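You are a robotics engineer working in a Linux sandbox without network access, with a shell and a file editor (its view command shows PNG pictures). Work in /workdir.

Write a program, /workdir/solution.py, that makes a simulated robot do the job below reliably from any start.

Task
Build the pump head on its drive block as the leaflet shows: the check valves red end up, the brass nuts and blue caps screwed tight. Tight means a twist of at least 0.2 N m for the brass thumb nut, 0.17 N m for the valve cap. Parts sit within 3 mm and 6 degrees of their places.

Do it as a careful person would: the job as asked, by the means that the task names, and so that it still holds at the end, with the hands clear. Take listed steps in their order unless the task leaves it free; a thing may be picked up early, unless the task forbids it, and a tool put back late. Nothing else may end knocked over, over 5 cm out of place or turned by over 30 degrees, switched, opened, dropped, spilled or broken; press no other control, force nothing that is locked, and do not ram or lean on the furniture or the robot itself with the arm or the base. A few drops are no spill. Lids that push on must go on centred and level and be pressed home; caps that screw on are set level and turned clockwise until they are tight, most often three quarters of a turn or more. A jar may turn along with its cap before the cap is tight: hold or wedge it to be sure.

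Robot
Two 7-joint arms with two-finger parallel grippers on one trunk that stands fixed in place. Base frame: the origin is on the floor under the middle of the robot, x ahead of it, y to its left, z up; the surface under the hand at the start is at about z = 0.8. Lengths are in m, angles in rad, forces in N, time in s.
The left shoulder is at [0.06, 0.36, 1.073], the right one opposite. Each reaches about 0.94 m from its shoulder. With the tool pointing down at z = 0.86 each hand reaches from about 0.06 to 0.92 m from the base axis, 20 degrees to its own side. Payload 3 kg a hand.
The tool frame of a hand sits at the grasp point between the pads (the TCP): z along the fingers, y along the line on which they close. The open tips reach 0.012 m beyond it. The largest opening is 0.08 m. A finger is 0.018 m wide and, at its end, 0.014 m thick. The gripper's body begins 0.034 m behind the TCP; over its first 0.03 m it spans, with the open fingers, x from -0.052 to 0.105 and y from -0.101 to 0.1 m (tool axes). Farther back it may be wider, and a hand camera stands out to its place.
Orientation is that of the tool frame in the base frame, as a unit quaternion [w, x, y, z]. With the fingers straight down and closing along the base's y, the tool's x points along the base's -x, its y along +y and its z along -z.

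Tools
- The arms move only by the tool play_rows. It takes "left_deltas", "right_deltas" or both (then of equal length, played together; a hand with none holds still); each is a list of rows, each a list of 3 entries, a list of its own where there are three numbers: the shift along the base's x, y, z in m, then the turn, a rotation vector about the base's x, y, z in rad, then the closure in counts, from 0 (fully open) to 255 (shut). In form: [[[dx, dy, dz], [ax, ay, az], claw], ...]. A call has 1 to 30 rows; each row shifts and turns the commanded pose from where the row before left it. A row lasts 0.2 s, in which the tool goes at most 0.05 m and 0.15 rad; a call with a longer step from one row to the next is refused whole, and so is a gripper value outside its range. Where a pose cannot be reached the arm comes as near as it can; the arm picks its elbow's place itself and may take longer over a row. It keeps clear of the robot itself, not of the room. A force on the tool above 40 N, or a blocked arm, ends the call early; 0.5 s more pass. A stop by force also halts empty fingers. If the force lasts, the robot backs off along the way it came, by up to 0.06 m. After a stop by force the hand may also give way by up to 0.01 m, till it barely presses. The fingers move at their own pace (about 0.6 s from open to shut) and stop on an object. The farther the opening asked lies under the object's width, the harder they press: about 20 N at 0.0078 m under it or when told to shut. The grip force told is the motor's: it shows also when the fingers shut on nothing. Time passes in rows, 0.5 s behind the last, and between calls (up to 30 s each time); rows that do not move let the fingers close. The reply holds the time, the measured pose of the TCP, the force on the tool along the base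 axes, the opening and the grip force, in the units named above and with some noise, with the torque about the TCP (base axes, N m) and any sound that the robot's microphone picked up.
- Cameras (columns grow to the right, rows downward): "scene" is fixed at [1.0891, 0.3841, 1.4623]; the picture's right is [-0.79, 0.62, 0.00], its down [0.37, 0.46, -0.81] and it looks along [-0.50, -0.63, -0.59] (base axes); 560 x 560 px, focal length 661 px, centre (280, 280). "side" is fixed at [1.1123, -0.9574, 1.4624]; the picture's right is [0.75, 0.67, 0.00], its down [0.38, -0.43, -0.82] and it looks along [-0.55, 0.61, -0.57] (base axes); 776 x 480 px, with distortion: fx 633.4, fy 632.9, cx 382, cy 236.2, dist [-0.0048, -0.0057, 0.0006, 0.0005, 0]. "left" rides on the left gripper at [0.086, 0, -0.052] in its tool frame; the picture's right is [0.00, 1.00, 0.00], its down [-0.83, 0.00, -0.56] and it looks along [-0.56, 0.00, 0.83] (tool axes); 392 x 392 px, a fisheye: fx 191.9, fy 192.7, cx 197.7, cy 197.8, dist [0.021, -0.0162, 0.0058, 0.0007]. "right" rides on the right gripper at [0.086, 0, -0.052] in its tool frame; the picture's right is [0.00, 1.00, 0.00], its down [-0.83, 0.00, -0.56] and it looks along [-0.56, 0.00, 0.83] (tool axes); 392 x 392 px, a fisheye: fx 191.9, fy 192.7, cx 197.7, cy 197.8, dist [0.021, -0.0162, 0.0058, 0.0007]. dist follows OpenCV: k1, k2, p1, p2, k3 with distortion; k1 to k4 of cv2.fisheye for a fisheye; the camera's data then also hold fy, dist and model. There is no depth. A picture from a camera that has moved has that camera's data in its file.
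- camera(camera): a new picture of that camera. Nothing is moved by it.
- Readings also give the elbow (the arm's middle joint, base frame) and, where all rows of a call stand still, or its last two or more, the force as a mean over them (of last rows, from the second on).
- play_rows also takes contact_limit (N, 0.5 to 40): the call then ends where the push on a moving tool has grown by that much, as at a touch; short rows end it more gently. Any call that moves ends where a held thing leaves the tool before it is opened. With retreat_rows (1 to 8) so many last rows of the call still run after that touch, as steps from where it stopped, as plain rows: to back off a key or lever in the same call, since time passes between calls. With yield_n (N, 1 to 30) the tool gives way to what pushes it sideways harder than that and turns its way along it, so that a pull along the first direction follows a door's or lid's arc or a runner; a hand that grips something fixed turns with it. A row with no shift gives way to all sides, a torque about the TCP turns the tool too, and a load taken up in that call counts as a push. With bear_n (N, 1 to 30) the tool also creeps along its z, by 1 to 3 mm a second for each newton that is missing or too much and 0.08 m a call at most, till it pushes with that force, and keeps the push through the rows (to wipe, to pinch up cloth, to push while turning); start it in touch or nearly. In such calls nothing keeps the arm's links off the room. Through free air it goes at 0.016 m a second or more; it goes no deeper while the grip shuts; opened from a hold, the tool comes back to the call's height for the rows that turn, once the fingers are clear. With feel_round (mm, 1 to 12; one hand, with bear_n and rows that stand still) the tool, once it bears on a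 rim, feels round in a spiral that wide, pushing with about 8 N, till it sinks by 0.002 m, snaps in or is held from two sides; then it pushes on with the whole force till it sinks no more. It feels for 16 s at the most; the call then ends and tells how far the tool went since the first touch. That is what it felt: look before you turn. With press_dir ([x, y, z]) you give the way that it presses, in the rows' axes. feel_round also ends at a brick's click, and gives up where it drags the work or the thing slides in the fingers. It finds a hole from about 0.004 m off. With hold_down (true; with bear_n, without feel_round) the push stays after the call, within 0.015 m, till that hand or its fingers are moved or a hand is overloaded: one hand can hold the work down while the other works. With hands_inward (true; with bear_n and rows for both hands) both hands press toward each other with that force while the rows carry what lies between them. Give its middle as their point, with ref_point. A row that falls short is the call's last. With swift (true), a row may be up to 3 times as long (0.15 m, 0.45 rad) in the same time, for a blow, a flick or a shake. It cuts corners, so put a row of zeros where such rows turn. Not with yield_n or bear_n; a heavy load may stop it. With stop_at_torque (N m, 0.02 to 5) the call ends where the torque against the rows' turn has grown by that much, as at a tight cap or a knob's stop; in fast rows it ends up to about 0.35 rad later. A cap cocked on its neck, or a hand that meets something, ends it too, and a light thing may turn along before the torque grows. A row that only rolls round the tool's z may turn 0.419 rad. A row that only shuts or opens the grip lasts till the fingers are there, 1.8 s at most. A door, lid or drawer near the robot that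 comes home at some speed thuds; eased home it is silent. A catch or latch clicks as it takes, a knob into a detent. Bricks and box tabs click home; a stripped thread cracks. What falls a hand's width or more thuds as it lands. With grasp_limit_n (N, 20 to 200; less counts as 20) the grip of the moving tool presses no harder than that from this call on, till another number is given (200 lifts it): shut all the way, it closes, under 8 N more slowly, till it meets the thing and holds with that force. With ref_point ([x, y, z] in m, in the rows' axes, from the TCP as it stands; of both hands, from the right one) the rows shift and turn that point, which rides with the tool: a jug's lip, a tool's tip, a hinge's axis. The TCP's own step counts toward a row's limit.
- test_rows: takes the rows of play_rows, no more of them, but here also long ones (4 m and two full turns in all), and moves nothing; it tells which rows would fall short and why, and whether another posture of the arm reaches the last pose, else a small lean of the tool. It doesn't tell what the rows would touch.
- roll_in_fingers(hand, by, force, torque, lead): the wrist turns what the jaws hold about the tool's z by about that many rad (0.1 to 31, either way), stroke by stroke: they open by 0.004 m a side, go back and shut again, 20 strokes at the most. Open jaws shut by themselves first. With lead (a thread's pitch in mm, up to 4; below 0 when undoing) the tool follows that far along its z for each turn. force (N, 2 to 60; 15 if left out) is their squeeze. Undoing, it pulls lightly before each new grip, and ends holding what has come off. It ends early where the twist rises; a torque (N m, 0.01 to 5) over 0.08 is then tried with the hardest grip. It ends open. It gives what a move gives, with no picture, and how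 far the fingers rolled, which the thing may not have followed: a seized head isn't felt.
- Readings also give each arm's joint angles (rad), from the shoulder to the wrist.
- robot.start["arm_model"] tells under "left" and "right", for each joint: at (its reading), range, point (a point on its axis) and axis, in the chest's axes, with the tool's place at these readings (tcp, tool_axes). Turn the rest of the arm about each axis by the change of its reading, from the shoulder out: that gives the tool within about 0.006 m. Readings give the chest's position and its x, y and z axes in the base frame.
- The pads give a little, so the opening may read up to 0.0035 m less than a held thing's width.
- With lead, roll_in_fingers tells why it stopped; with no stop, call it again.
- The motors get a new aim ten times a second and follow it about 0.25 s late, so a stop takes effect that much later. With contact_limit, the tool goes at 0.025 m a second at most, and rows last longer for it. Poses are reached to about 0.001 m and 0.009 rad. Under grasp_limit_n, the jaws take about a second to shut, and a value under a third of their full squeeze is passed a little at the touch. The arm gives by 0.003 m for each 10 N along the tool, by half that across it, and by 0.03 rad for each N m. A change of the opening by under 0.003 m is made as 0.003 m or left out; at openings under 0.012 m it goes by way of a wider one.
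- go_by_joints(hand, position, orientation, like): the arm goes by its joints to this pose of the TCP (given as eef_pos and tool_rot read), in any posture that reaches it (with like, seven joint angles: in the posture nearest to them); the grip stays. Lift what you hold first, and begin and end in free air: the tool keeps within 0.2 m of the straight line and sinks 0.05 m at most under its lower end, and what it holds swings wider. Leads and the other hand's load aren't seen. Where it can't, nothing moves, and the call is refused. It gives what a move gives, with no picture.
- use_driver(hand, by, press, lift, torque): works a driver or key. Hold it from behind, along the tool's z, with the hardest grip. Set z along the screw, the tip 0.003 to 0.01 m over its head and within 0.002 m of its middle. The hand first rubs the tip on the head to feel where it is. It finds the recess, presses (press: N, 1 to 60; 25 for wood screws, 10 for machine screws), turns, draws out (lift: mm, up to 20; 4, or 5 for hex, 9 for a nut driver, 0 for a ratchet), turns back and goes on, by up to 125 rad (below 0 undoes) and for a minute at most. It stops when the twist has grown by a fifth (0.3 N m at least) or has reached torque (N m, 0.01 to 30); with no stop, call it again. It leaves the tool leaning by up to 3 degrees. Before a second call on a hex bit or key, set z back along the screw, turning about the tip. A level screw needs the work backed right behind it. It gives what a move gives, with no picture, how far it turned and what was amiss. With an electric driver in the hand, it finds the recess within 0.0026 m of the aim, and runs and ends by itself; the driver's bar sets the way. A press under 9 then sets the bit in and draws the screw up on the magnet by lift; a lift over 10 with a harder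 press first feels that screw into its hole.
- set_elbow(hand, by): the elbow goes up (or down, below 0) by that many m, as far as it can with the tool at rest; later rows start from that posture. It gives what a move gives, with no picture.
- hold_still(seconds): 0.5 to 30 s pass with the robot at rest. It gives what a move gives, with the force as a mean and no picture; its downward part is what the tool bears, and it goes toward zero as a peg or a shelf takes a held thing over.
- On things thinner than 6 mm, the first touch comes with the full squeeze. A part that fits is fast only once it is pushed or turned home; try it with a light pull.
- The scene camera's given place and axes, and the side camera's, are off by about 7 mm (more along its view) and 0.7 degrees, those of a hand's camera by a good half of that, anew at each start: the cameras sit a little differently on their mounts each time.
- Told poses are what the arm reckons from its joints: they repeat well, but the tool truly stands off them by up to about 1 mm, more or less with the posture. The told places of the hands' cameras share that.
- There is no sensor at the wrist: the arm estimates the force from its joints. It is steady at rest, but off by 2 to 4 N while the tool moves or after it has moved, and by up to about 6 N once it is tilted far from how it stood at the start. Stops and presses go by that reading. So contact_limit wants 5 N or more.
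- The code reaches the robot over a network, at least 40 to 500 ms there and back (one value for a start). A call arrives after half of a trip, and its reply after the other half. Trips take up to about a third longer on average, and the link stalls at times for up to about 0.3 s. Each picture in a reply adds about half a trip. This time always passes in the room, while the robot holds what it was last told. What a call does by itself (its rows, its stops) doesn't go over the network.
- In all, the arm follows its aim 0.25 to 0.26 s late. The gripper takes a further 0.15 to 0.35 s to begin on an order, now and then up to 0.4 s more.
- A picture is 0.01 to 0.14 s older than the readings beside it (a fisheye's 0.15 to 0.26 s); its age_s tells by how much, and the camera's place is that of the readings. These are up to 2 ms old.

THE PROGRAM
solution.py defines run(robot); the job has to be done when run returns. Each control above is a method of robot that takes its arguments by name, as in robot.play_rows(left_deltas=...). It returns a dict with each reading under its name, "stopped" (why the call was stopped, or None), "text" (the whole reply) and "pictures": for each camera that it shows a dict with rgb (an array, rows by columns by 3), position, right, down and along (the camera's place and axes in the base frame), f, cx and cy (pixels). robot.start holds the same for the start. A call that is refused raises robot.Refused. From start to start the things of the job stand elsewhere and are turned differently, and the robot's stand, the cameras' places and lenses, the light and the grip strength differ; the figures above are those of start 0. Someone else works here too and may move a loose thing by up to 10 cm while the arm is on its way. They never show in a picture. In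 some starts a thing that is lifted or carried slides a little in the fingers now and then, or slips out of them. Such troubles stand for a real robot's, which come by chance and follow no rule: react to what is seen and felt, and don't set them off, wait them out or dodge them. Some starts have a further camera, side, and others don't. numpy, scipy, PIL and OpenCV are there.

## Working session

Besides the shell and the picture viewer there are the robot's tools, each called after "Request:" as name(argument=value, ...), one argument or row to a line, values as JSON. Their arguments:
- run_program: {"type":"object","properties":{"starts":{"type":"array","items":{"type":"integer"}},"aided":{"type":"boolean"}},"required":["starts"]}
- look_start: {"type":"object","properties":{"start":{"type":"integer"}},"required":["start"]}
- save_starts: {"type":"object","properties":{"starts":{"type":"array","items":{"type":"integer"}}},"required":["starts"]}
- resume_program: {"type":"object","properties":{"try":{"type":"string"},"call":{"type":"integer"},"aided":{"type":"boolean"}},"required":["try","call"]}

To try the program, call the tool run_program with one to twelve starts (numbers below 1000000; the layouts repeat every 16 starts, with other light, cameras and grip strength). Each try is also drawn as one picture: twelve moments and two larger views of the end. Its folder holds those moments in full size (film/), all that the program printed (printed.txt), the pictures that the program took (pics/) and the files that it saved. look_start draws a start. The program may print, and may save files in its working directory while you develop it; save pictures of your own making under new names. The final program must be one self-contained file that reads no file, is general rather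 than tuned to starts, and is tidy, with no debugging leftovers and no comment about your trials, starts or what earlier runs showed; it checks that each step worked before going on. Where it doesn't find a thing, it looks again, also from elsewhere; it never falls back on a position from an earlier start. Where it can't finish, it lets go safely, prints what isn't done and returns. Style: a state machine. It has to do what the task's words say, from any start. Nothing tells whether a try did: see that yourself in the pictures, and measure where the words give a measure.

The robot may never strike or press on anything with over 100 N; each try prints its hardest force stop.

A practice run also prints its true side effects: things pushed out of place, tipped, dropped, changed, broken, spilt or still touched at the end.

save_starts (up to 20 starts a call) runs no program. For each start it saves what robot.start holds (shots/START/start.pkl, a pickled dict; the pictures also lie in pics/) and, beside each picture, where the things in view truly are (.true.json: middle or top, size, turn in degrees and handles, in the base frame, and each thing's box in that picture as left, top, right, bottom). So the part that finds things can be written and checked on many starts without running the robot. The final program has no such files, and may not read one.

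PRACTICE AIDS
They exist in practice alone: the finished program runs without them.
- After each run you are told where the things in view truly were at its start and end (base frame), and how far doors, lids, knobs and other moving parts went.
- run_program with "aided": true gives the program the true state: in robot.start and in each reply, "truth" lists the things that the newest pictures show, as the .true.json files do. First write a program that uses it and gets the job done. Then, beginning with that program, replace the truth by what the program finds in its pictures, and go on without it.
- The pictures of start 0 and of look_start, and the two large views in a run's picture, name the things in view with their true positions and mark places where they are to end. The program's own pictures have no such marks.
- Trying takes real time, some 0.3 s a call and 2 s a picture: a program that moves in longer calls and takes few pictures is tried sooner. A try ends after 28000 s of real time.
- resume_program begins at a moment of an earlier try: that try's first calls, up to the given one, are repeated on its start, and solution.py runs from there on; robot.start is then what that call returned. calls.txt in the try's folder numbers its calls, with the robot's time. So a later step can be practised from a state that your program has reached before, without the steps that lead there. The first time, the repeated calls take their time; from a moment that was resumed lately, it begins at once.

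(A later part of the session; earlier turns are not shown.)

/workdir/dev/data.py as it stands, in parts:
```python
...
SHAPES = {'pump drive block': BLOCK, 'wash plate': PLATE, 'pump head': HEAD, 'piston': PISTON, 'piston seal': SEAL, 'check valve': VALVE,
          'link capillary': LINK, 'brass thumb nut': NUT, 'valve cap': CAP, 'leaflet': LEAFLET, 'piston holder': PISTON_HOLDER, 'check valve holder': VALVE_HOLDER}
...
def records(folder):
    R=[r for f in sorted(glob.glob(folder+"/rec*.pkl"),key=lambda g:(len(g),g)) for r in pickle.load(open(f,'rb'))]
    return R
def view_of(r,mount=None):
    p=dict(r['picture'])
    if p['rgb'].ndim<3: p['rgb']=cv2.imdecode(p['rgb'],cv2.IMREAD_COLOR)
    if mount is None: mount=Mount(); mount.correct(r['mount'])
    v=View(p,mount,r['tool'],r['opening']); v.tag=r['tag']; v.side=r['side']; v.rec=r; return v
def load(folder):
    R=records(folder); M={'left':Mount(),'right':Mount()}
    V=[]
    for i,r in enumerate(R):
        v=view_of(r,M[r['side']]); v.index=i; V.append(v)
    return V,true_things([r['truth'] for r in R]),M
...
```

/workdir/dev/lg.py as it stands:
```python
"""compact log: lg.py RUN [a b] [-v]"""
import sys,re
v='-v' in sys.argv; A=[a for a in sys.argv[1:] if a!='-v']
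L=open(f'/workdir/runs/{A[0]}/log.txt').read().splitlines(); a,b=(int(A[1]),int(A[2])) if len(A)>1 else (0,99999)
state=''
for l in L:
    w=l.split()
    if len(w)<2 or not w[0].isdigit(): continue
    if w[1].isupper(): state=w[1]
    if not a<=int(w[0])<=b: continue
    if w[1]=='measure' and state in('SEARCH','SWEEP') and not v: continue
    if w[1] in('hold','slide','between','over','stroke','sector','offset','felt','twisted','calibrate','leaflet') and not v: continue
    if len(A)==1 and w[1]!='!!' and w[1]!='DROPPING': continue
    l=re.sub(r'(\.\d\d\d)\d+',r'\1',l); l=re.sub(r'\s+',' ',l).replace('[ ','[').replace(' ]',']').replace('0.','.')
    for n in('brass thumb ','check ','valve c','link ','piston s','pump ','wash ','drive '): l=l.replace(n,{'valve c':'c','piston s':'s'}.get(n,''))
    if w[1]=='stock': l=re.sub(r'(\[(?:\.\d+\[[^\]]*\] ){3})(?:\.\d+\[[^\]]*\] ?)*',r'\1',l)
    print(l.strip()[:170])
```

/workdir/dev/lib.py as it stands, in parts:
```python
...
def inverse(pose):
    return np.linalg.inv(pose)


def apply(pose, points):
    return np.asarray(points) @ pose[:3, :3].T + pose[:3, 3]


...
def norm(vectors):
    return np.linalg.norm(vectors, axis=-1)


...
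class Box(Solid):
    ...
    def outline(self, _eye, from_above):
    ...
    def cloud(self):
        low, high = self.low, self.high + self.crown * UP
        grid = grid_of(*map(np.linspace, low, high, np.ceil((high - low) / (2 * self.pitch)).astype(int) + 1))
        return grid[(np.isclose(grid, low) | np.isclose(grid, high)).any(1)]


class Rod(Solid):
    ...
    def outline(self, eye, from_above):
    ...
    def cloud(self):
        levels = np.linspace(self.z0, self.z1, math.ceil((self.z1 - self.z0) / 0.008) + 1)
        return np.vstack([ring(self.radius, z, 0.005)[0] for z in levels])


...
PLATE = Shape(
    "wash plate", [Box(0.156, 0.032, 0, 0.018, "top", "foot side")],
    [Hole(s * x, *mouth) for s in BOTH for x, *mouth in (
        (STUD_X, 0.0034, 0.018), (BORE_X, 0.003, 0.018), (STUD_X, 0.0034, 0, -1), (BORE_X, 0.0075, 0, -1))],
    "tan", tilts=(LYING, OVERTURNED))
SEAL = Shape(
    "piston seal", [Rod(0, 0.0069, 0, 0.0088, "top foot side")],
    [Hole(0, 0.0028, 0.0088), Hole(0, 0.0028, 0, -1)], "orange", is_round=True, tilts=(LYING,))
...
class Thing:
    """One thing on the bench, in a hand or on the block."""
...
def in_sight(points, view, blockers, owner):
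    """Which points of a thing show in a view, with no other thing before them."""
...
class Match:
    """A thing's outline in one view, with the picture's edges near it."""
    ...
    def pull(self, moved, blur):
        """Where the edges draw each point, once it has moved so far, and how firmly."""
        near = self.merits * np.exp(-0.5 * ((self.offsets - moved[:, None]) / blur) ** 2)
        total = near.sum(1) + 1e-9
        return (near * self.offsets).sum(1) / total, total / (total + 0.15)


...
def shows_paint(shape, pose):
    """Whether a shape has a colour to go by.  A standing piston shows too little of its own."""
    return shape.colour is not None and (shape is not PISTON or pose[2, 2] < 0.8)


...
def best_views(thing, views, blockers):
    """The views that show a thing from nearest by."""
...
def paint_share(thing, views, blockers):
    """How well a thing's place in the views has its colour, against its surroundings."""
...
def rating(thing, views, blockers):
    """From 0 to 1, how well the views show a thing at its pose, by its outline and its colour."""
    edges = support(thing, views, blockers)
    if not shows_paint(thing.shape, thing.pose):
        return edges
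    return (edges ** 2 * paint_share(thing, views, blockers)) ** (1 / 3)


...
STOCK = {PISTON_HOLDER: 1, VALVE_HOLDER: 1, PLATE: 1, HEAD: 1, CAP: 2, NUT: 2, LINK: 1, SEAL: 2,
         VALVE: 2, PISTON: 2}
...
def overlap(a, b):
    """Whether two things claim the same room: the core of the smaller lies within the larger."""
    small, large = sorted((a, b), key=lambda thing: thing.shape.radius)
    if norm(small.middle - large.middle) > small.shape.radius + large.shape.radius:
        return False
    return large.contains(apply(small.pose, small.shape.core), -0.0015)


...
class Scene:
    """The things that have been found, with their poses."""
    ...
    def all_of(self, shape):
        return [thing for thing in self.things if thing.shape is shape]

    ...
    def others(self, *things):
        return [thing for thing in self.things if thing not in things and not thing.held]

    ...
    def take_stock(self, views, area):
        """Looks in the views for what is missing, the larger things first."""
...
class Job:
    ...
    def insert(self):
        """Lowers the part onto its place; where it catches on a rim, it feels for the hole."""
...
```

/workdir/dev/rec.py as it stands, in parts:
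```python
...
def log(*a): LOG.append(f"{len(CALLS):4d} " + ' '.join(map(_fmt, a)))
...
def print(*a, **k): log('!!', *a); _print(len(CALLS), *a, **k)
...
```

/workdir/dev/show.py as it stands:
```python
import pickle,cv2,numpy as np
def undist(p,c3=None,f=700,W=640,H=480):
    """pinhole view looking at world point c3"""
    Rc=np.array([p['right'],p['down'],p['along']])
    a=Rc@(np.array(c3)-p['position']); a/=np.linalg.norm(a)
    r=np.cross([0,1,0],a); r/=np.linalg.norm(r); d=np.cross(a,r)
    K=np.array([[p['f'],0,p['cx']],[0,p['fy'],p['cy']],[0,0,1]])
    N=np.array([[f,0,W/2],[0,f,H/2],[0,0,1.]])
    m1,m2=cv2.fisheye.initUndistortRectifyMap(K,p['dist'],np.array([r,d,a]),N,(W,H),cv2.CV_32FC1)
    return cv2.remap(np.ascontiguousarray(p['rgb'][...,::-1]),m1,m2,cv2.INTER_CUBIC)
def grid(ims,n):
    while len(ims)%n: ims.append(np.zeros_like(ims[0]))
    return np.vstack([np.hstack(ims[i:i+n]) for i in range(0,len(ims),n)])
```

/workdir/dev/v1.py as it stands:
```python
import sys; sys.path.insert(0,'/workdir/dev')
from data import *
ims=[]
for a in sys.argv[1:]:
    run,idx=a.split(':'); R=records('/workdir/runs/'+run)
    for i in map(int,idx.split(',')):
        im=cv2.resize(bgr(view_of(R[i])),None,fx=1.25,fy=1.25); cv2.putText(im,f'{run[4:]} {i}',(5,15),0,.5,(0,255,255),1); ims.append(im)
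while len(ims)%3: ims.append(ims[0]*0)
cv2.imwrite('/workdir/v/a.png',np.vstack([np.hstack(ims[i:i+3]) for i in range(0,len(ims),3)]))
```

```bash
cd /workdir; export OMP_NUM_THREADS=1; mkdir -p dev/cands; cat > dev/u3.py <<'E'
"""collects the candidates of all stock moments with a fallen part: dev/cands/*.pkl"""
import sys,os,time,re; sys.path.insert(0,'/workdir/dev')
from data import *
BY={s.name:s for s in SHAPES.values()}
def moments(run):
    S,_=pickle.load(open(f'/workdir/runs/{run}/moments.pkl','rb'))
    out=[]
    for s in S:
        if not s['views']: continue
        for name in s['astray']:
            if sum(n==name for n,*_ in s['things'])<STOCK.get(BY[name],0) and len(BY[name].tilts)>1: out.append((s,name))
    return out
if __name__=='__main__':
    import collections; C=collections.Counter()
    for f in sorted(glob.glob('/workdir/runs/0[234]*/moments.pkl')):
        run=f.split('/')[-2]; M=moments(run); c=collections.Counter((n.split()[-1],s['tag'][:2]) for s,n in M)
        if M:
            R=pickle.load(open(f[:-11]+'rec0.pkl','rb')); aided=R[5]['truth'] is not None
            print(run,'A' if aided else '-',' '.join(f'{k[0]}.{k[1]}{v}' for k,v in c.items())); C+=c
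    print(C)
E
timeout 500 python dev/u3.py | tail -75
```

```text
028_start32 A piston.se2 piston.ex2
028_start33 A piston.se2 piston.ex2 nut.se2 plate.se9 plate.ex9 seal.se1 seal.ex1 head.se1 head.ex1 nut.ex2 valve.se1 valve.ex1 cap.se1 cap.sw1 cap.ex1 capillary.se2 capillary.ex2
028_start35 A piston.se3 piston.ex3 plate.se1 cap.se13 plate.ex1 seal.se1 seal.ex1 head.se3 head.ex3 nut.se2 nut.ex2 valve.se2 valve.ex2 cap.ex11 capillary.se1 capillary.ex1
028_start36 A piston.se1 piston.ex1
028_start37 A piston.se2 piston.ex2 plate.se2 plate.ex2 seal.se1 seal.ex1 head.se2 head.ex2 nut.se1 nut.ex1 valve.se1 valve.ex1 cap.se2 cap.ex2 capillary.se2 capillary.sw25
028_start38 A piston.se2 piston.ex2 plate.se1 plate.ex1 seal.se2 seal.ex2 head.se2 nut.sw4 head.sw1 head.ex2 nut.ex4 nut.se2 valve.se1 valve.ex1 cap.se1 cap.ex1 capillary.se1 capillary.sw4
028_start40 A piston.se4 piston.ex4 piston.sw1 plate.se1 plate.ex1 seal.se1 seal.ex1 head.se12 head.ex11 nut.se1 cap.se2 nut.sw1 nut.ex1 valve.se1 valve.ex1 cap.ex2 capillary.se1 capillary.ex1
028_start42 A piston.se17 piston.ex15 piston.sw2 plate.se1 cap.se2 plate.ex1 seal.se1 seal.ex1 head.se2 head.ex2 nut.se2 nut.ex2 valve.se2 valve.ex2 cap.ex2 capillary.se2 capillary.ex2
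028_start43 A piston.se2 piston.ex2 plate.se23 plate.ex9 cap.se6 plate.sw11 cap.sw7 cap.ex3 seal.se1 seal.ex1 head.se4 valve.se4 head.ex3 head.sw10 nut.se7 nut.sw13 valve.sw2 nut.ex7 valve.ex3 capillary.se2 capillary.ex2
028_start45 A piston.se5 piston.ex5 plate.se1 plate.ex1 seal.se1 seal.ex1 head.se2 head.ex2 nut.se1 nut.ex1 valve.se1 valve.ex1 cap.se3 cap.ex3 capillary.se2 capillary.ex2
028_start46 A piston.se2 piston.ex2 plate.se1 plate.ex1 seal.se1 seal.ex1 head.se1 head.ex1 nut.se2 cap.se3 nut.ex1 nut.sw4 valve.se3 valve.ex3 cap.ex3 capillary.se1 capillary.ex1
028_start47 A piston.se10 piston.ex6 piston.sw5 plate.se1 plate.ex1 seal.se1 seal.ex1 head.se2 capillary.sw5 head.sw1 capillary.ex5 head.ex2 capillary.se5 nut.se1 nut.ex1 valve.se1 valve.ex1 cap.se1 cap.ex1
029_start50 A cap.se1 cap.ex1
029_start55 A valve.se1 valve.ex1
029_start56 A valve.se1 valve.ex1
029_start60 A head.se1 head.ex1
029_start61 A capillary.se2 capillary.ex2
029_start62 A seal.se1 seal.ex1
029_start63 A plate.se1 plate.ex1
033_start65 A plate.se1 plate.ex1
033_start67 A seal.se1 seal.ex1 head.se2 head.ex2 valve.se1 valve.ex1 capillary.se3 capillary.ex3 capillary.sw1
033_start68 A plate.se1 plate.ex1
033_start69 A seal.se1 seal.ex1 head.se2 head.ex2
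033_start72 A cap.se1 cap.ex1
033_start73 A seal.se1 seal.ex1 valve.se1 valve.ex1
033_start76 A plate.se1 plate.ex1
034_start91 A cap.se1 cap.ex1
040_start0 A plate.se4 plate.ex4 head.se4 head.ex6 plate.sw1 head.sw3 capillary.sw1
040_start2 A plate.se5 plate.ex5 valve.se5 valve.ex5 head.se4 head.ex4
040_start4 A plate.se3 plate.ex3 head.se4 head.ex4
040_start5 A plate.se4 plate.ex4 seal.se7 seal.ex5 head.se4 head.ex4
040_start6 A plate.se2 plate.ex3 plate.sw1 head.se4 head.ex4 capillary.se1
040_start8 A plate.se2 plate.ex2 head.se4 head.ex4
041_start128 - piston.se3 piston.ex3 seal.se1 seal.ex1 nut.se1 nut.ex1
041_start129 - nut.se1 nut.ex1
041_start130 - piston.se1 piston.ex1
041_start131 - nut.se1 nut.ex1
041_start133 - nut.se1 nut.ex1
041_start135 - seal.se1 seal.ex1
041_start140 - seal.se2 seal.ex2
041_start141 - seal.se2 seal.ex2 nut.se2 nut.ex2
041_start142 - piston.se1 piston.ex1
042_start145 - seal.se1 seal.ex1
042_start147 - seal.se1 seal.ex1
042_start149 - seal.se1 seal.ex1 nut.se2 nut.ex2
042_start151 - nut.se1 nut.ex1 cap.se1 cap.ex10
042_start152 - seal.se1 seal.ex1
042_start154 - plate.se1 plate.ex2 nut.se1 nut.ex1
043_start150 A piston.se8 piston.ex24 piston.sw5
043_start151 A piston.se9 piston.ex19 piston.sw3
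044_start150 A cap.se1 cap.ex1
044_start151 A seal.se1 seal.ex1
045_start156 - cap.se1 cap.ex1
045_start157 - plate.se2 plate.sw7 plate.ex1
045_start158 - piston.se8 piston.ex13 piston.sw4
045_start160 - nut.se1 nut.ex1 valve.se5 valve.ex5
045_start161 - seal.se1 seal.ex1
045_start163 - seal.se1 seal.ex1
045_start164 - nut.se1 nut.ex1
045_start167 - piston.se1 piston.ex1 plate.se1 plate.ex1 cap.se1 cap.ex1
Counter({('piston', 'ex'): 108, ('piston', 'se'): 83, ('plate', 'se'): 69, ('head', 'se'): 60, ('head', 'ex'): 60, ('plate', 'ex'): 56, ('cap', 'ex'): 45, ('cap', 'se'): 41, ('capillary', 'sw'): 36, ('seal', 'se'): 35, ('nut', 'ex'): 34, ('nut', 'se'): 33, ('seal', 'ex'): 33, ('valve', 'se'): 31, ('valve', 'ex'): 30, ('capillary', 'se'): 25, ('nut', 'sw'): 22, ('capillary', 'ex'): 21, ('piston', 'sw'): 20, ('plate', 'sw'): 20, ('head', 'sw'): 15, ('cap', 'sw'): 8, ('valve', 'sw'): 2})
```

```bash
cd /workdir; export OMP_NUM_THREADS=1; cat > dev/u4.py <<'E'
"""collects the candidates of stock moments with a fallen part: u4.py kind -> dev/cands/RUN_kind.pkl"""
import sys,os,time,re; sys.path.insert(0,'/workdir/dev')
from u3 import *
MANUAL={('045_start158','piston'):[dict(centre=[.8245,-.2348,.8068],tilt=90)]}
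def scene_of(s):
    sc=Scene(); sc.things=[Thing(BY[n],p) for n,p,*_ in s['things']]
    for t,(_,_,t.fitted,t.held,t.doubtful) in zip(sc.things,s['things']): pass
    return sc
def one(a):
    run,kind=a; M=[(s,n) for s,n in moments(run) if n.split()[-1]==kind]
    if not M: return run,0,0
    t0=time.time(); R=records('/workdir/runs/'+run); out=[]; sw=0
    for s,name in M:
        if s['tag']=='sweep':
            sw+=1
            if sw>2: continue
        shape=BY[name]; V=[view_of(R[i]) for i in s['views']]; sc=scene_of(s); sc.astray={shape}; sc.missing=lambda:[shape]
        known=sc.all_of(shape); got=[]; lib.note=lambda k,*a: got.extend(a[1]) if k=='stock' else None
        sc.take_stock(V,s['area']); got=[g for g in got if not any(overlap(g.thing,k) for k in known)]
        T=list({tuple(np.round(t['centre'],2)):t for i in s['views'] for t in R[i]['truth'] or [] if SHAPES.get(t['name']) is shape}.values())
        keep=[]
        for g in got:
            if all(norm(g.thing.cloud()-k.thing.cloud()).mean()>.004 for k in keep) and len(keep)<8: keep.append(g)
        out.append(dict(s,run=run,shape=name,truth=T or MANUAL.get((run,kind)),cands=[(g.merit,g.thing.pose) for g in keep]))
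    pickle.dump(out,open(f'/workdir/dev/cands/{run}_{kind}.pkl','wb')); return run,len(out),time.time()-t0
if __name__=='__main__':
    from multiprocessing import Pool
    runs=[f.split('/')[-2] for f in sorted(glob.glob('/workdir/runs/0[234]*/moments.pkl'))][::-1]
    with Pool(2) as P:
        for r in P.imap_unordered(one,[(r,k) for k in sys.argv[1:] for r in runs]):
            if r[1]: print(*r,flush=True)
E
nohup python dev/u4.py piston > /tmp/u4.log 2>&1 &
sleep 5; python dev/lg.py 045_start157 140 330 | head -50
```

```text
142 CARRY t300 piston@[.584 .134 .831]/93.5
148 measure block [-. . -.] merit .66 [#53 #54 #55]
148 INSERT t312 piston@[.581 -.072 .930]/82.6
153 insert .035 1.900
153 LET_GO t322 piston@[.581 -.072 .835]/82.5
154 INSPECT t324 piston@[.581 -.072 .836]/82.6
162 measure block [-.2 .1 .] merit .63 [#57 #58 #59]
162 seated .649 [.000 .000 -.000] [#57 #58 #59]
162 PLAN t337 plate@[.704 -.241 .8]/8.9
162 APPROACH t337 plate@[.704 -.241 .8]/8.9 right [.705 -.241 .822 3.297 . .] spot None
168 measure plate [.5 -.3 .3] merit .85 [#60 #61 #62]
168 PICK t350 plate@[.705 -.241 .8]/8.8
178 CARRY t364 plate@[.704 -.241 .825]/8.9
179 !! carry: the plate has left the fingers
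179 RECOVER t372 plate@[.609 -.074 .940]/109.0
180 REVIEW t374 plate@[.609 -.074 .940]/109.0
188 measure block [.1 -.1 .2] merit .47 [#65 #66 #67]
188 review .165 plate@[.600 -.087 .873]/142.8
188 SEARCH t387 plate@[.609 -.074 .940]/109.0
198 stock plate [.21[.459 -.192] .20[.467 -.181] .20[.456 -.185] ]
198 !! no plate is known
198 SWEEP t406 plate@[.609 -.074 .940]/109.0
231 stock plate [.34[.385 -.52] .33[.385 -.521] .33[.371 -.519] ]
231 !! no plate is known
231 SWEEP t502 plate@[.609 -.074 .940]/109.0
264 stock plate [.32[.388 -.523] .32[.388 -.523] .30[.386 -.513] ]
264 !! no plate is known
264 SWEEP t602 plate@[.609 -.074 .940]/109.0
301 stock plate [.31[.391 -.526] .31[.398 -.525] .31[.389 -.523] ]
301 !! no plate is known
301 SWEEP t712 plate@[.609 -.074 .940]/109.0
```

```bash
cd /workdir; export OMP_NUM_THREADS=1; python dev/v1.py 045_start157:65,66,67,68,69,70
```

```text
(no output)
```

View /workdir/v/a.png

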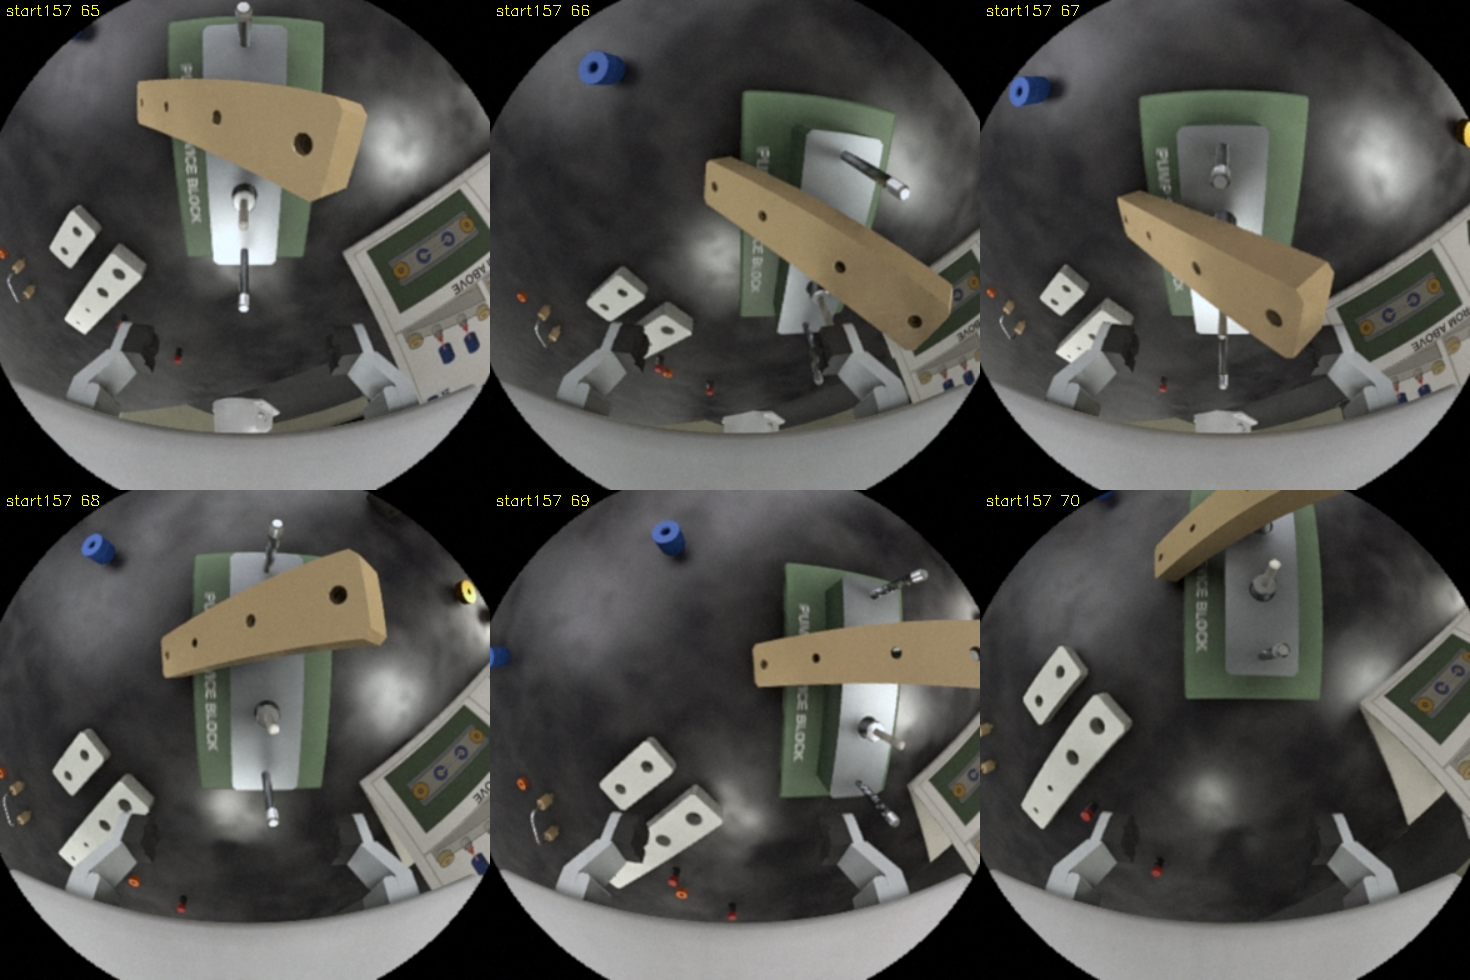

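```bash
sleep 420; cat /tmp/u4.log
```

```text
045_start167 2 4.738970756530762
045_start158 23 108.28982448577881
043_start151 30 166.6533968448639
041_start142 2 4.37567138671875
041_start130 2 12.508863687515259
041_start128 6 34.82121276855469
043_start150 34 180.01937985420227
028_start46 4 15.113593339920044
028_start45 10 31.331316232681274
028_start47 18 126.44181656837463
028_start43 4 18.548952341079712
028_start40 9 57.800442695617676
028_start38 4 28.968875408172607
028_start37 4 20.782273769378662
028_start36 2 16.35373544692993
028_start35 6 27.947285652160645
```

```bash
cd /workdir; export OMP_NUM_THREADS=1; cat > dev/u5.py <<'E'
"""loads the candidates with views: for trying rating formulas"""
import sys,os,time,re; sys.path.insert(0,'/workdir/dev')
from u4 import *
def cases(kind):
    for f in sorted(glob.glob(f'/workdir/dev/cands/*_{kind}.pkl')):
        C=pickle.load(open(f,'rb')); R=records('/workdir/runs/'+C[0]['run'])
        for c in C:
            shape=BY[c['shape']]; V=[view_of(R[i]) for i in c['views']]
            for v,i in zip(V,c['views']): v.index=i
            sc=scene_of(c); T=c['truth']
            if T is None and c['cands']: t=Thing(shape,c['cands'][0][1]); T=[dict(centre=t.middle,tilt=math.degrees(t.tilt))]
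            out=[]
            for m,pose in c['cands']:
                t=Thing(shape,pose); d=min([norm(np.subtract(x['centre'],t.middle)) for x in T or []]+[1]); 
                sym=shape in(SEAL,PLATE)
                good=any(norm(np.subtract(x['centre'],t.middle))<.004 and min(abs(math.degrees(t.tilt)-a) for a in([x['tilt'],180-x['tilt']] if sym else [x['tilt']]))<10 for x in T or [])
                out.append((m,t,'T' if good else 'n' if d<.03 else 'F'))
            yield c,V,sc,out
def features(t,V,sc):
    B=[sc.leaflet]; W=best_views(t,V,B); P=[]
    for k,v in enumerate(W):
        m=Match(t,v,B,2.0); w=m.pull(np.zeros(len(m.pixels)),0.7)[1]
        eye=v.eye; pts=apply(t.pose,t.shape.outline(apply(inverse(t.pose),eye))[0]); pts=pts[in_sight(pts,v,B,t)]
        hidden=~in_sight(pts,v,sc.others(),t)
        P.append(np.column_stack([np.full(len(w),k),w,m.by_thing[:,:3]@t.pose[:3,:3],apply(inverse(t.pose),pts),hidden,np.full(len(w),norm(eye-t.middle))]))
    return dict(P=np.vstack(P) if P else np.zeros((0,10)),paint=paint_share(t,W,B) if shows_paint(t.shape,t.pose) else None,rating=rating(t,W,B),pose=t.pose,views=[v.index for v in W])
if __name__=='__main__':
    out=[]
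    for c,V,sc,K in cases(sys.argv[1]):
        for m,t,lab in K: out.append(dict(features(t,V,sc),merit=m,label=lab,run=c['run'],call=c['call'],tag=c['tag']))
    pickle.dump(out,open(f'/workdir/dev/cands/{sys.argv[1]}.feat','wb')); print(len(out),sum(o['label']=='T' for o in out))
E
sleep 100; cat /tmp/u4.log | tail -3; pgrep -f u4.py; timeout 400 python dev/u5.py piston; (nohup python dev/u4.py head > /tmp/u4h.log 2>&1 &)
```

```text
028_start33 4 20.37698483467102
028_start32 4 17.072489023208618
028_start42 34 237.7417275905609
1616 122
```

```bash
cd /workdir; cat /tmp/u4h.log; pgrep -af u4.py; ls -la dev/cands/*.feat
```

```text
040_start8 8 46.1506564617157
040_start6 8 83.49258875846863
040_start5 8 64.7159378528595
040_start4 8 75.67321562767029
040_start2 8 63.68071961402893
033_start69 4 32.676756620407104
033_start67 4 35.28659009933472
029_start60 2 1.7207281589508057
028_start47 5 86.83211326599121
028_start46 2 3.162938117980957
028_start45 4 27.593512296676636
040_start0 12 246.29070210456848
028_start42 4 34.93860745429993
028_start40 23 64.08950328826904
028_start38 5 88.3837194442749
028_start43 9 243.22977304458618
028_start37 4 41.291534185409546
028_start33 2 4.318887233734131
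028_start35 6 39.82944679260254
-rw-r--r-- 1 agent agent 25065144 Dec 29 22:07 dev/cands/piston.feat
```

```bash
cd /workdir; export OMP_NUM_THREADS=1; (nohup python dev/u5.py head > /tmp/u5h.log 2>&1 &); cat > dev/u6.py <<'E'
import pickle,sys,numpy as np,math
np.set_printoptions(precision=2,suppress=True,linewidth=170)
D=[d for d in pickle.load(open(f'/workdir/dev/cands/{sys.argv[1]}.feat','rb')) if len(d['P'])>=8 and d['rating']>0]
for d in D:
    d['score']=d['merit']**4/d['rating']**3
def sectors(d,hide,prior,power,n=4):
    P=d['P']; P=P[P[:,8]==0] if hide else P
    g=P[:,2:5]@d['pose'][:3,:3].T; ax=d['pose'][:3,2] if sys.argv[1]=='piston' and abs(d['pose'][2,2])<.9 else d['pose'][:3,0]
    a=np.arctan2(g[:,1],g[:,0])-math.atan2(ax[1],ax[0]); k=np.rint(a/(2*np.pi)*n).astype(int)%n
    s=np.array([(P[k==i,1].sum()+prior*.12)/((k==i).sum()+prior) for i in range(n)])
    return np.exp(np.log(s+1e-3).mean()) if power==0 else ((s+1e-3)**power).mean()**(1/power)
def plain(d,hide,prior):
    P=d['P']; P=P[P[:,8]==0] if hide else P
    return (P[:,1].sum()+prior*.12)/(len(P)+prior+1e-9)
def full(d,e,pw=1/3):
    r=e if d['paint'] is None else e**(1-pw)*d['paint']**pw
    return (r**3*d['score'])**.25
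def report(name,f):
    out=[]
    for tag in('search','examine'):
        best={}
        for d in D:
            if d['tag']==tag: 
                k=(d['run'],d['call'],d['label']); best[k]=max(best.get(k,0),f(d))
        T=np.sort([v for k,v in best.items() if k[2]=='T']); F=np.sort([v for k,v in best.items() if k[2]=='F'])[::-1]
        out.append(f"{tag[0]} T{T[:5]} med {np.median(T):.2f} F{F[:5]} auc {(T[:,None]>F).mean():.4f}")
    print(f'{name:16s}',' | '.join(out))
if __name__=='__main__':
    report('now',lambda d:d['merit'])
    for hide in(0,1):
        for prior in(0,40,120): report(f'plain h{hide} p{prior}',lambda d:full(d,plain(d,hide,prior)))
        for prior in(3,10,25):
            for power in(1,0): report(f'sect h{hide} p{prior} w{power}',lambda d:full(d,sectors(d,hide,prior,power)))
E
timeout 300 python dev/u6.py piston
```

```text
now              s T[0.35 0.38 0.38 0.41 0.41] med 0.58 F[0.58 0.56 0.54 0.53 0.53] auc 0.8535 | e T[0.34 0.37 0.4  0.41 0.42] med 0.55 F[0.55 0.52 0.52 0.52 0.51] auc 0.9435
plain h0 p0      s T[0.35 0.38 0.38 0.41 0.41] med 0.58 F[0.58 0.56 0.54 0.53 0.53] auc 0.8535 | e T[0.34 0.37 0.4  0.41 0.42] med 0.55 F[0.55 0.52 0.52 0.52 0.51] auc 0.9435
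plain h0 p40     s T[0.34 0.36 0.36 0.39 0.39] med 0.56 F[0.49 0.49 0.46 0.46 0.45] auc 0.9012 | e T[0.33 0.36 0.39 0.39 0.4 ] med 0.52 F[0.47 0.44 0.43 0.42 0.42] auc 0.9684
plain h0 p120    s T[0.31 0.34 0.34 0.37 0.37] med 0.52 F[0.45 0.44 0.42 0.41 0.41] auc 0.9140 | e T[0.31 0.34 0.36 0.37 0.37] med 0.49 F[0.4  0.4  0.39 0.38 0.38] auc 0.9754
sect h0 p3 w1    s T[0.34 0.36 0.36 0.38 0.4 ] med 0.56 F[0.5  0.48 0.48 0.47 0.47] auc 0.8990 | e T[0.34 0.36 0.39 0.4  0.4 ] med 0.53 F[0.51 0.45 0.44 0.43 0.43] auc 0.9627
sect h0 p3 w0    s T[0.31 0.35 0.35 0.37 0.39] med 0.56 F[0.49 0.46 0.46 0.45 0.45] auc 0.9225 | e T[0.34 0.35 0.39 0.39 0.39] med 0.53 F[0.51 0.44 0.43 0.42 0.42] auc 0.9702
sect h0 p10 w1   s T[0.33 0.35 0.35 0.38 0.39] med 0.55 F[0.47 0.45 0.43 0.42 0.42] auc 0.9211 | e T[0.33 0.35 0.38 0.38 0.39] med 0.52 F[0.45 0.41 0.4  0.4  0.4 ] auc 0.9743
sect h0 p10 w0   s T[0.3  0.34 0.34 0.37 0.38] med 0.54 F[0.46 0.42 0.42 0.41 0.41] auc 0.9395 | e T[0.33 0.34 0.38 0.38 0.38] med 0.51 F[0.45 0.4  0.39 0.39 0.37] auc 0.9826
sect h0 p25 w1   s T[0.32 0.34 0.34 0.37 0.37] med 0.52 F[0.43 0.42 0.41 0.4  0.39] auc 0.9288 | e T[0.31 0.34 0.36 0.37 0.37] med 0.49 F[0.4  0.39 0.38 0.37 0.37] auc 0.9754
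sect h0 p25 w0   s T[0.29 0.33 0.33 0.36 0.36] med 0.51 F[0.43 0.4  0.39 0.38 0.38] auc 0.9455 | e T[0.31 0.33 0.36 0.36 0.36] med 0.48 F[0.39 0.37 0.36 0.36 0.36] auc 0.9842
plain h1 p0      s T[0.35 0.39 0.39 0.41 0.41] med 0.58 F[0.58 0.56 0.54 0.53 0.53] auc 0.8573 | e T[0.34 0.39 0.41 0.41 0.42] med 0.55 F[0.54 0.53 0.52 0.52 0.52] auc 0.9424
plain h1 p40     s T[0.34 0.37 0.37 0.39 0.39] med 0.56 F[0.49 0.49 0.46 0.46 0.45] auc 0.9055 | e T[0.33 0.37 0.39 0.39 0.4 ] med 0.53 F[0.43 0.42 0.42 0.42 0.42] auc 0.9758
plain h1 p120    s T[0.31 0.35 0.35 0.37 0.37] med 0.52 F[0.45 0.44 0.42 0.41 0.41] auc 0.9209 | e T[0.31 0.35 0.36 0.37 0.37] med 0.49 F[0.4  0.39 0.38 0.38 0.38] auc 0.9790
sect h1 p3 w1    s T[0.34 0.37 0.37 0.38 0.4 ] med 0.56 F[0.5  0.48 0.47 0.47 0.46] auc 0.9088 | e T[0.33 0.38 0.39 0.4  0.4 ] med 0.53 F[0.46 0.45 0.44 0.43 0.43] auc 0.9704
sect h1 p3 w0    s T[0.31 0.36 0.36 0.37 0.39] med 0.56 F[0.49 0.46 0.45 0.43 0.43] auc 0.9326 | e T[0.33 0.37 0.39 0.39 0.39] med 0.53 F[0.44 0.43 0.43 0.42 0.42] auc 0.9770
sect h1 p10 w1   s T[0.33 0.36 0.36 0.38 0.39] med 0.55 F[0.47 0.45 0.42 0.42 0.42] auc 0.9283 | e T[0.32 0.36 0.38 0.39 0.39] med 0.52 F[0.41 0.41 0.4  0.4  0.39] auc 0.9813
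sect h1 p10 w0   s T[0.3  0.35 0.35 0.37 0.38] med 0.54 F[0.46 0.42 0.41 0.4  0.4 ] auc 0.9474 | e T[0.32 0.36 0.38 0.38 0.38] med 0.51 F[0.4  0.39 0.38 0.38 0.37] auc 0.9883
sect h1 p25 w1   s T[0.32 0.34 0.34 0.36 0.37] med 0.52 F[0.43 0.42 0.41 0.41 0.4 ] auc 0.9329 | e T[0.31 0.34 0.36 0.37 0.37] med 0.49 F[0.39 0.38 0.37 0.37 0.37] auc 0.9808
sect h1 p25 w0   s T[0.29 0.33 0.34 0.36 0.36] med 0.51 F[0.43 0.4  0.39 0.38 0.38] auc 0.9529 | e T[0.31 0.34 0.36 0.36 0.36] med 0.48 F[0.37 0.36 0.36 0.36 0.35] auc 0.9874
```

```bash
cd /workdir; export OMP_NUM_THREADS=1; cat > dev/u7.py <<'E'
from u6 import *
f=lambda d:full(d,sectors(d,1,10,0))
def show(d):
    P=d['P']; rod=P[:,7]>.0365
    print(d['label'],d['run'],d['call'],d['tag'][0],f"{f(d):.2f} now {d['merit']:.2f} e {plain(d,1,0):.2f} rod {P[rod,1].mean():.2f} body {P[~rod,1].mean():.2f} paint {d['paint'] or -1:.2f} score {d['score']:.2f} n{len(P)} dist {P[:,9].mean():.2f} z{d['pose'][2,3]-.8:.3f} tilt {math.degrees(math.acos(d['pose'][2,2])):.0f}",d['views'])
best={}
for d in D:
    k=(d['run'],d['call'],d['label'])
    if k not in best or f(d)>f(best[k]): best[k]=d
for d in sorted((d for d in best.values() if d['label']=='T'),key=f)[:16]: show(d)
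for d in sorted((d for d in best.values() if d['label']=='F'),key=f)[::-1][:14]: show(d)
E
cd dev; timeout 300 python u7.py piston 2>/dev/null
```

```text
T 028_start37 247 s 0.30 now 0.35 e 0.30 rod 0.73 body 0.25 paint 0.43 score 0.40 n224 dist 0.25 z0.007 tilt 90 [86, 89, 85, 87]
T 028_start47 208 s 0.32 now 0.35 e 0.43 rod 0.60 body 0.31 paint 0.28 score 0.28 n326 dist 0.27 z0.005 tilt 51 [82, 85, 83, 81]
T 028_start47 143 e 0.32 now 0.34 e 0.36 rod 0.42 body 0.32 paint 0.23 score 0.46 n324 dist 0.16 z0.005 tilt 50 [56, 57, 55, 58]
T 028_start42 656 s 0.35 now 0.38 e 0.41 rod 0.48 body 0.32 paint 0.13 score 1.08 n322 dist 0.24 z0.006 tilt 72 [250, 251, 249, 253]
T 028_start42 708 s 0.35 now 0.38 e 0.38 rod 0.44 body 0.30 paint 0.12 score 1.34 n321 dist 0.24 z0.006 tilt 71 [271, 267, 268, 270]
T 028_start47 317 e 0.36 now 0.37 e 0.39 rod 0.43 body 0.32 paint 0.34 score 0.46 n338 dist 0.16 z0.007 tilt 90 [131, 132, 133, 134]
T 028_start42 167 s 0.37 now 0.41 e 0.19 rod 0.27 body 0.12 paint 0.10 score 7.17 n178 dist 0.26 z0.006 tilt 68 [70, 71, 69]
T 028_start47 153 s 0.38 now 0.41 e 0.42 rod 0.54 body 0.35 paint 0.46 score 0.35 n312 dist 0.18 z0.005 tilt 54 [59, 62, 63, 61]
T 045_start158 643 e 0.38 now 0.41 e 0.41 rod 0.62 body 0.28 paint 0.36 score 0.48 n328 dist 0.17 z0.007 tilt 90 [246, 249, 248, 247]
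T 045_start158 175 e 0.38 now 0.40 e 0.39 rod 0.67 body 0.23 paint 0.37 score 0.48 n319 dist 0.17 z0.007 tilt 90 [59, 60, 61, 58]
T 028_start42 1225 e 0.38 now 0.42 e 0.49 rod 0.63 body 0.39 paint 0.40 score 0.32 n319 dist 0.17 z0.006 tilt 72 [385, 384, 386, 387]
T 028_start42 109 s 0.38 now 0.41 e 0.38 rod 0.52 body 0.31 paint 0.58 score 0.33 n341 dist 0.20 z0.006 tilt 71 [45, 41, 44, 42]
T 028_start47 114 s 0.38 now 0.42 e 0.42 rod 0.56 body 0.33 paint 0.47 score 0.37 n323 dist 0.19 z0.006 tilt 51 [43, 41, 44, 42]
T 028_start37 256 e 0.40 now 0.44 e 0.47 rod 0.76 body 0.33 paint 0.37 score 0.45 n338 dist 0.17 z0.007 tilt 90 [93, 90, 92, 91]
T 028_start42 118 e 0.41 now 0.47 e 0.48 rod 0.59 body 0.41 paint 0.50 score 0.41 n319 dist 0.17 z0.006 tilt 71 [49, 46, 48, 47]
T 028_start42 274 s 0.41 now 0.45 e 0.40 rod 0.61 body 0.28 paint 0.39 score 0.65 n344 dist 0.28 z0.006 tilt 70 [107, 106, 108, 115]
F 028_start45 273 s 0.46 now 0.53 e 0.46 rod 0.50 body 0.41 paint 0.77 score 0.49 n150 dist 0.26 z0.007 tilt 90 [97, 98, 94]
F 043_start150 448 s 0.42 now 0.53 e 0.41 rod 0.38 body 0.45 paint 0.85 score 0.53 n202 dist 0.29 z0.007 tilt 90 [171, 169, 173, 172]
F 028_start45 333 s 0.41 now 0.44 e 0.27 rod 0.69 body 0.05 paint 0.89 score 0.59 n345 dist 0.20 z0.007 tilt 90 [112, 113, 114, 116]
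F 028_start36 112 s 0.40 now 0.46 e 0.40 rod 0.52 body 0.37 paint 0.57 score 0.50 n137 dist 0.24 z0.007 tilt 90 [44, 45, 41]
F 043_start150 229 s 0.40 now 0.51 e 0.50 rod 0.67 body 0.34 paint 0.82 score 0.34 n68 dist 0.22 z0.010 tilt 90 [89]
F 028_start45 194 e 0.40 now 0.44 e 0.58 rod 0.50 body 0.60 paint 0.48 score 0.26 n152 dist 0.40 z0.020 tilt 73 [72, 73]
F 043_start151 136 s 0.39 now 0.49 e 0.38 rod 0.34 body 0.45 paint 0.81 score 0.50 n93 dist 0.28 z0.007 tilt 90 [46, 44, 47, 48]
F 028_start42 436 s 0.39 now 0.43 e 0.33 rod 0.53 body 0.19 paint 0.67 score 0.53 n341 dist 0.19 z0.022 tilt 90 [171, 174, 173, 175]
F 041_start142 125 s 0.39 now 0.44 e 0.28 rod 0.68 body 0.05 paint 0.84 score 0.53 n331 dist 0.24 z0.007 tilt 90 [42, 45, 41, 43]
F 041_start142 139 e 0.39 now 0.43 e 0.28 rod 0.67 body 0.04 paint 0.79 score 0.53 n323 dist 0.18 z0.007 tilt 90 [49, 48, 46, 47]
F 028_start42 177 e 0.38 now 0.41 e 0.38 rod 0.43 body 0.22 paint -1.00 score 1.25 n111 dist 0.43 z0.006 tilt 0 [73, 74]
F 028_start42 682 s 0.38 now 0.35 e 0.42 rod 0.58 body 0.13 paint 0.52 score 0.38 n332 dist 0.23 z0.022 tilt 90 [259, 258, 262, 260]
F 043_start150 301 s 0.38 now 0.43 e 0.37 rod 0.47 body 0.32 paint 0.72 score 0.35 n215 dist 0.30 z0.028 tilt 107 [115, 116, 114, 113]
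F 043_start150 591 s 0.38 now 0.58 e 0.59 rod 0.63 body 0.50 paint 0.86 score 0.38 n47 dist 0.23 z0.010 tilt 65 [222]
```

```bash
cd /workdir/dev; export OMP_NUM_THREADS=1; cat /tmp/u5h.log; timeout 300 python u6.py head | grep -E "now|h1 p(10|25) w0|h0 p10 w0|plain h1 p40"; timeout 300 python u7.py head 2>/dev/null | cut -c1-150 | sed -n '1,8p;17,24p'
```

```text
999 114
now              s T[0.44 0.46 0.47 0.47 0.48] med 0.64 F[0.49 0.42 0.41 0.41 0.41] auc 0.9982 | e T[0.44 0.45 0.46 0.47 0.47] med 0.67 F[0.49 0.46 0.44 0.43 0.41] auc 0.9966
sect h0 p10 w0   s T[0.32 0.32 0.37 0.39 0.39] med 0.61 F[0.42 0.4  0.39 0.39 0.39] auc 0.9807 | e T[0.31 0.37 0.38 0.38 0.39] med 0.64 F[0.39 0.37 0.37 0.37 0.35] auc 0.9889
plain h1 p40     s T[0.43 0.45 0.46 0.46 0.46] med 0.63 F[0.44 0.41 0.41 0.41 0.4 ] auc 0.9997 | e T[0.43 0.44 0.45 0.46 0.46] med 0.66 F[0.39 0.39 0.39 0.39 0.39] auc 1.0000
sect h1 p10 w0   s T[0.32 0.32 0.37 0.39 0.4 ] med 0.62 F[0.42 0.41 0.4  0.4  0.39] auc 0.9777 | e T[0.31 0.38 0.38 0.38 0.39] med 0.65 F[0.37 0.37 0.37 0.36 0.36] auc 0.9901
sect h1 p25 w0   s T[0.31 0.32 0.35 0.38 0.38] med 0.59 F[0.52 0.39 0.38 0.38 0.38] auc 0.9759 | e T[0.31 0.36 0.37 0.37 0.38] med 0.62 F[0.36 0.36 0.36 0.35 0.35] auc 0.9901
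T 033_start67 446 e 0.31 now 0.45 e 0.44 rod 0.33 body 0.48 paint -1.00 score 0.50 n752 dist 0.16 z0.016 tilt 90 [140, 143, 141, 142]
T 028_start45 494 s 0.32 now 0.47 e 0.48 rod 0.32 body 0.52 paint -1.00 score 0.45 n790 dist 0.20 z0.016 tilt 90 [168, 172, 171, 169]
T 040_start4 459 s 0.32 now 0.47 e 0.46 rod 0.36 body 0.48 paint -1.00 score 0.52 n778 dist 0.21 z0.016 tilt 90 [149, 146, 150, 147]
T 040_start4 360 s 0.37 now 0.46 e 0.55 rod 0.40 body 0.60 paint -1.00 score 0.28 n724 dist 0.20 z0.016 tilt 80 [112, 114, 113, 115]
T 040_start4 371 e 0.38 now 0.44 e 0.55 rod 0.44 body 0.59 paint -1.00 score 0.23 n754 dist 0.16 z0.016 tilt 80 [120, 118, 117, 119]
T 028_start38 505 e 0.38 now 0.48 e 0.49 rod 0.39 body 0.53 paint -1.00 score 0.43 n786 dist 0.16 z0.016 tilt 90 [172, 173, 175, 174]
T 040_start2 636 e 0.38 now 0.51 e 0.55 rod 0.45 body 0.59 paint -1.00 score 0.41 n695 dist 0.18 z0.016 tilt 90 [201, 202, 203, 204]
T 033_start67 437 s 0.39 now 0.54 e 0.56 rod 0.34 body 0.61 paint -1.00 score 0.49 n658 dist 0.20 z0.016 tilt 90 [139, 135, 138, 136]
F 028_start45 494 s 0.42 now 0.35 e 0.05 rod 0.26 body 0.03 paint -1.00 score 120.77 n112 dist 0.21 z0.023 tilt 17 [170, 171]
F 028_start40 705 s 0.41 now 0.42 e 0.48 rod 0.53 body 0.42 paint -1.00 score 0.30 n727 dist 0.14 z0.050 tilt 0 [252, 249, 253, 250]
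F 028_start40 1108 s 0.40 now 0.41 e 0.50 rod 0.52 body 0.45 paint -1.00 score 0.25 n674 dist 0.14 z0.050 tilt 0 [401, 400, 404, 402]
F 028_start40 596 s 0.40 now 0.41 e 0.47 rod 0.50 body 0.41 paint -1.00 score 0.29 n735 dist 0.14 z0.050 tilt 0 [207, 211, 208, 209]
F 028_start40 928 s 0.39 now 0.41 e 0.50 rod 0.52 body 0.46 paint -1.00 score 0.24 n668 dist 0.14 z0.050 tilt 0 [336, 333, 335, 337]
F 028_start40 872 s 0.39 now 0.41 e 0.44 rod 0.47 body 0.41 paint -1.00 score 0.33 n771 dist 0.14 z0.050 tilt 0 [312, 314, 313, 316]
F 028_start40 814 s 0.39 now 0.41 e 0.47 rod 0.49 body 0.43 paint -1.00 score 0.30 n734 dist 0.14 z0.050 tilt 0 [293, 291, 294, 292]
F 028_start40 541 s 0.39 now 0.40 e 0.45 rod 0.46 body 0.42 paint -1.00 score 0.32 n793 dist 0.14 z0.050 tilt 0 [186, 187, 190, 188]
```

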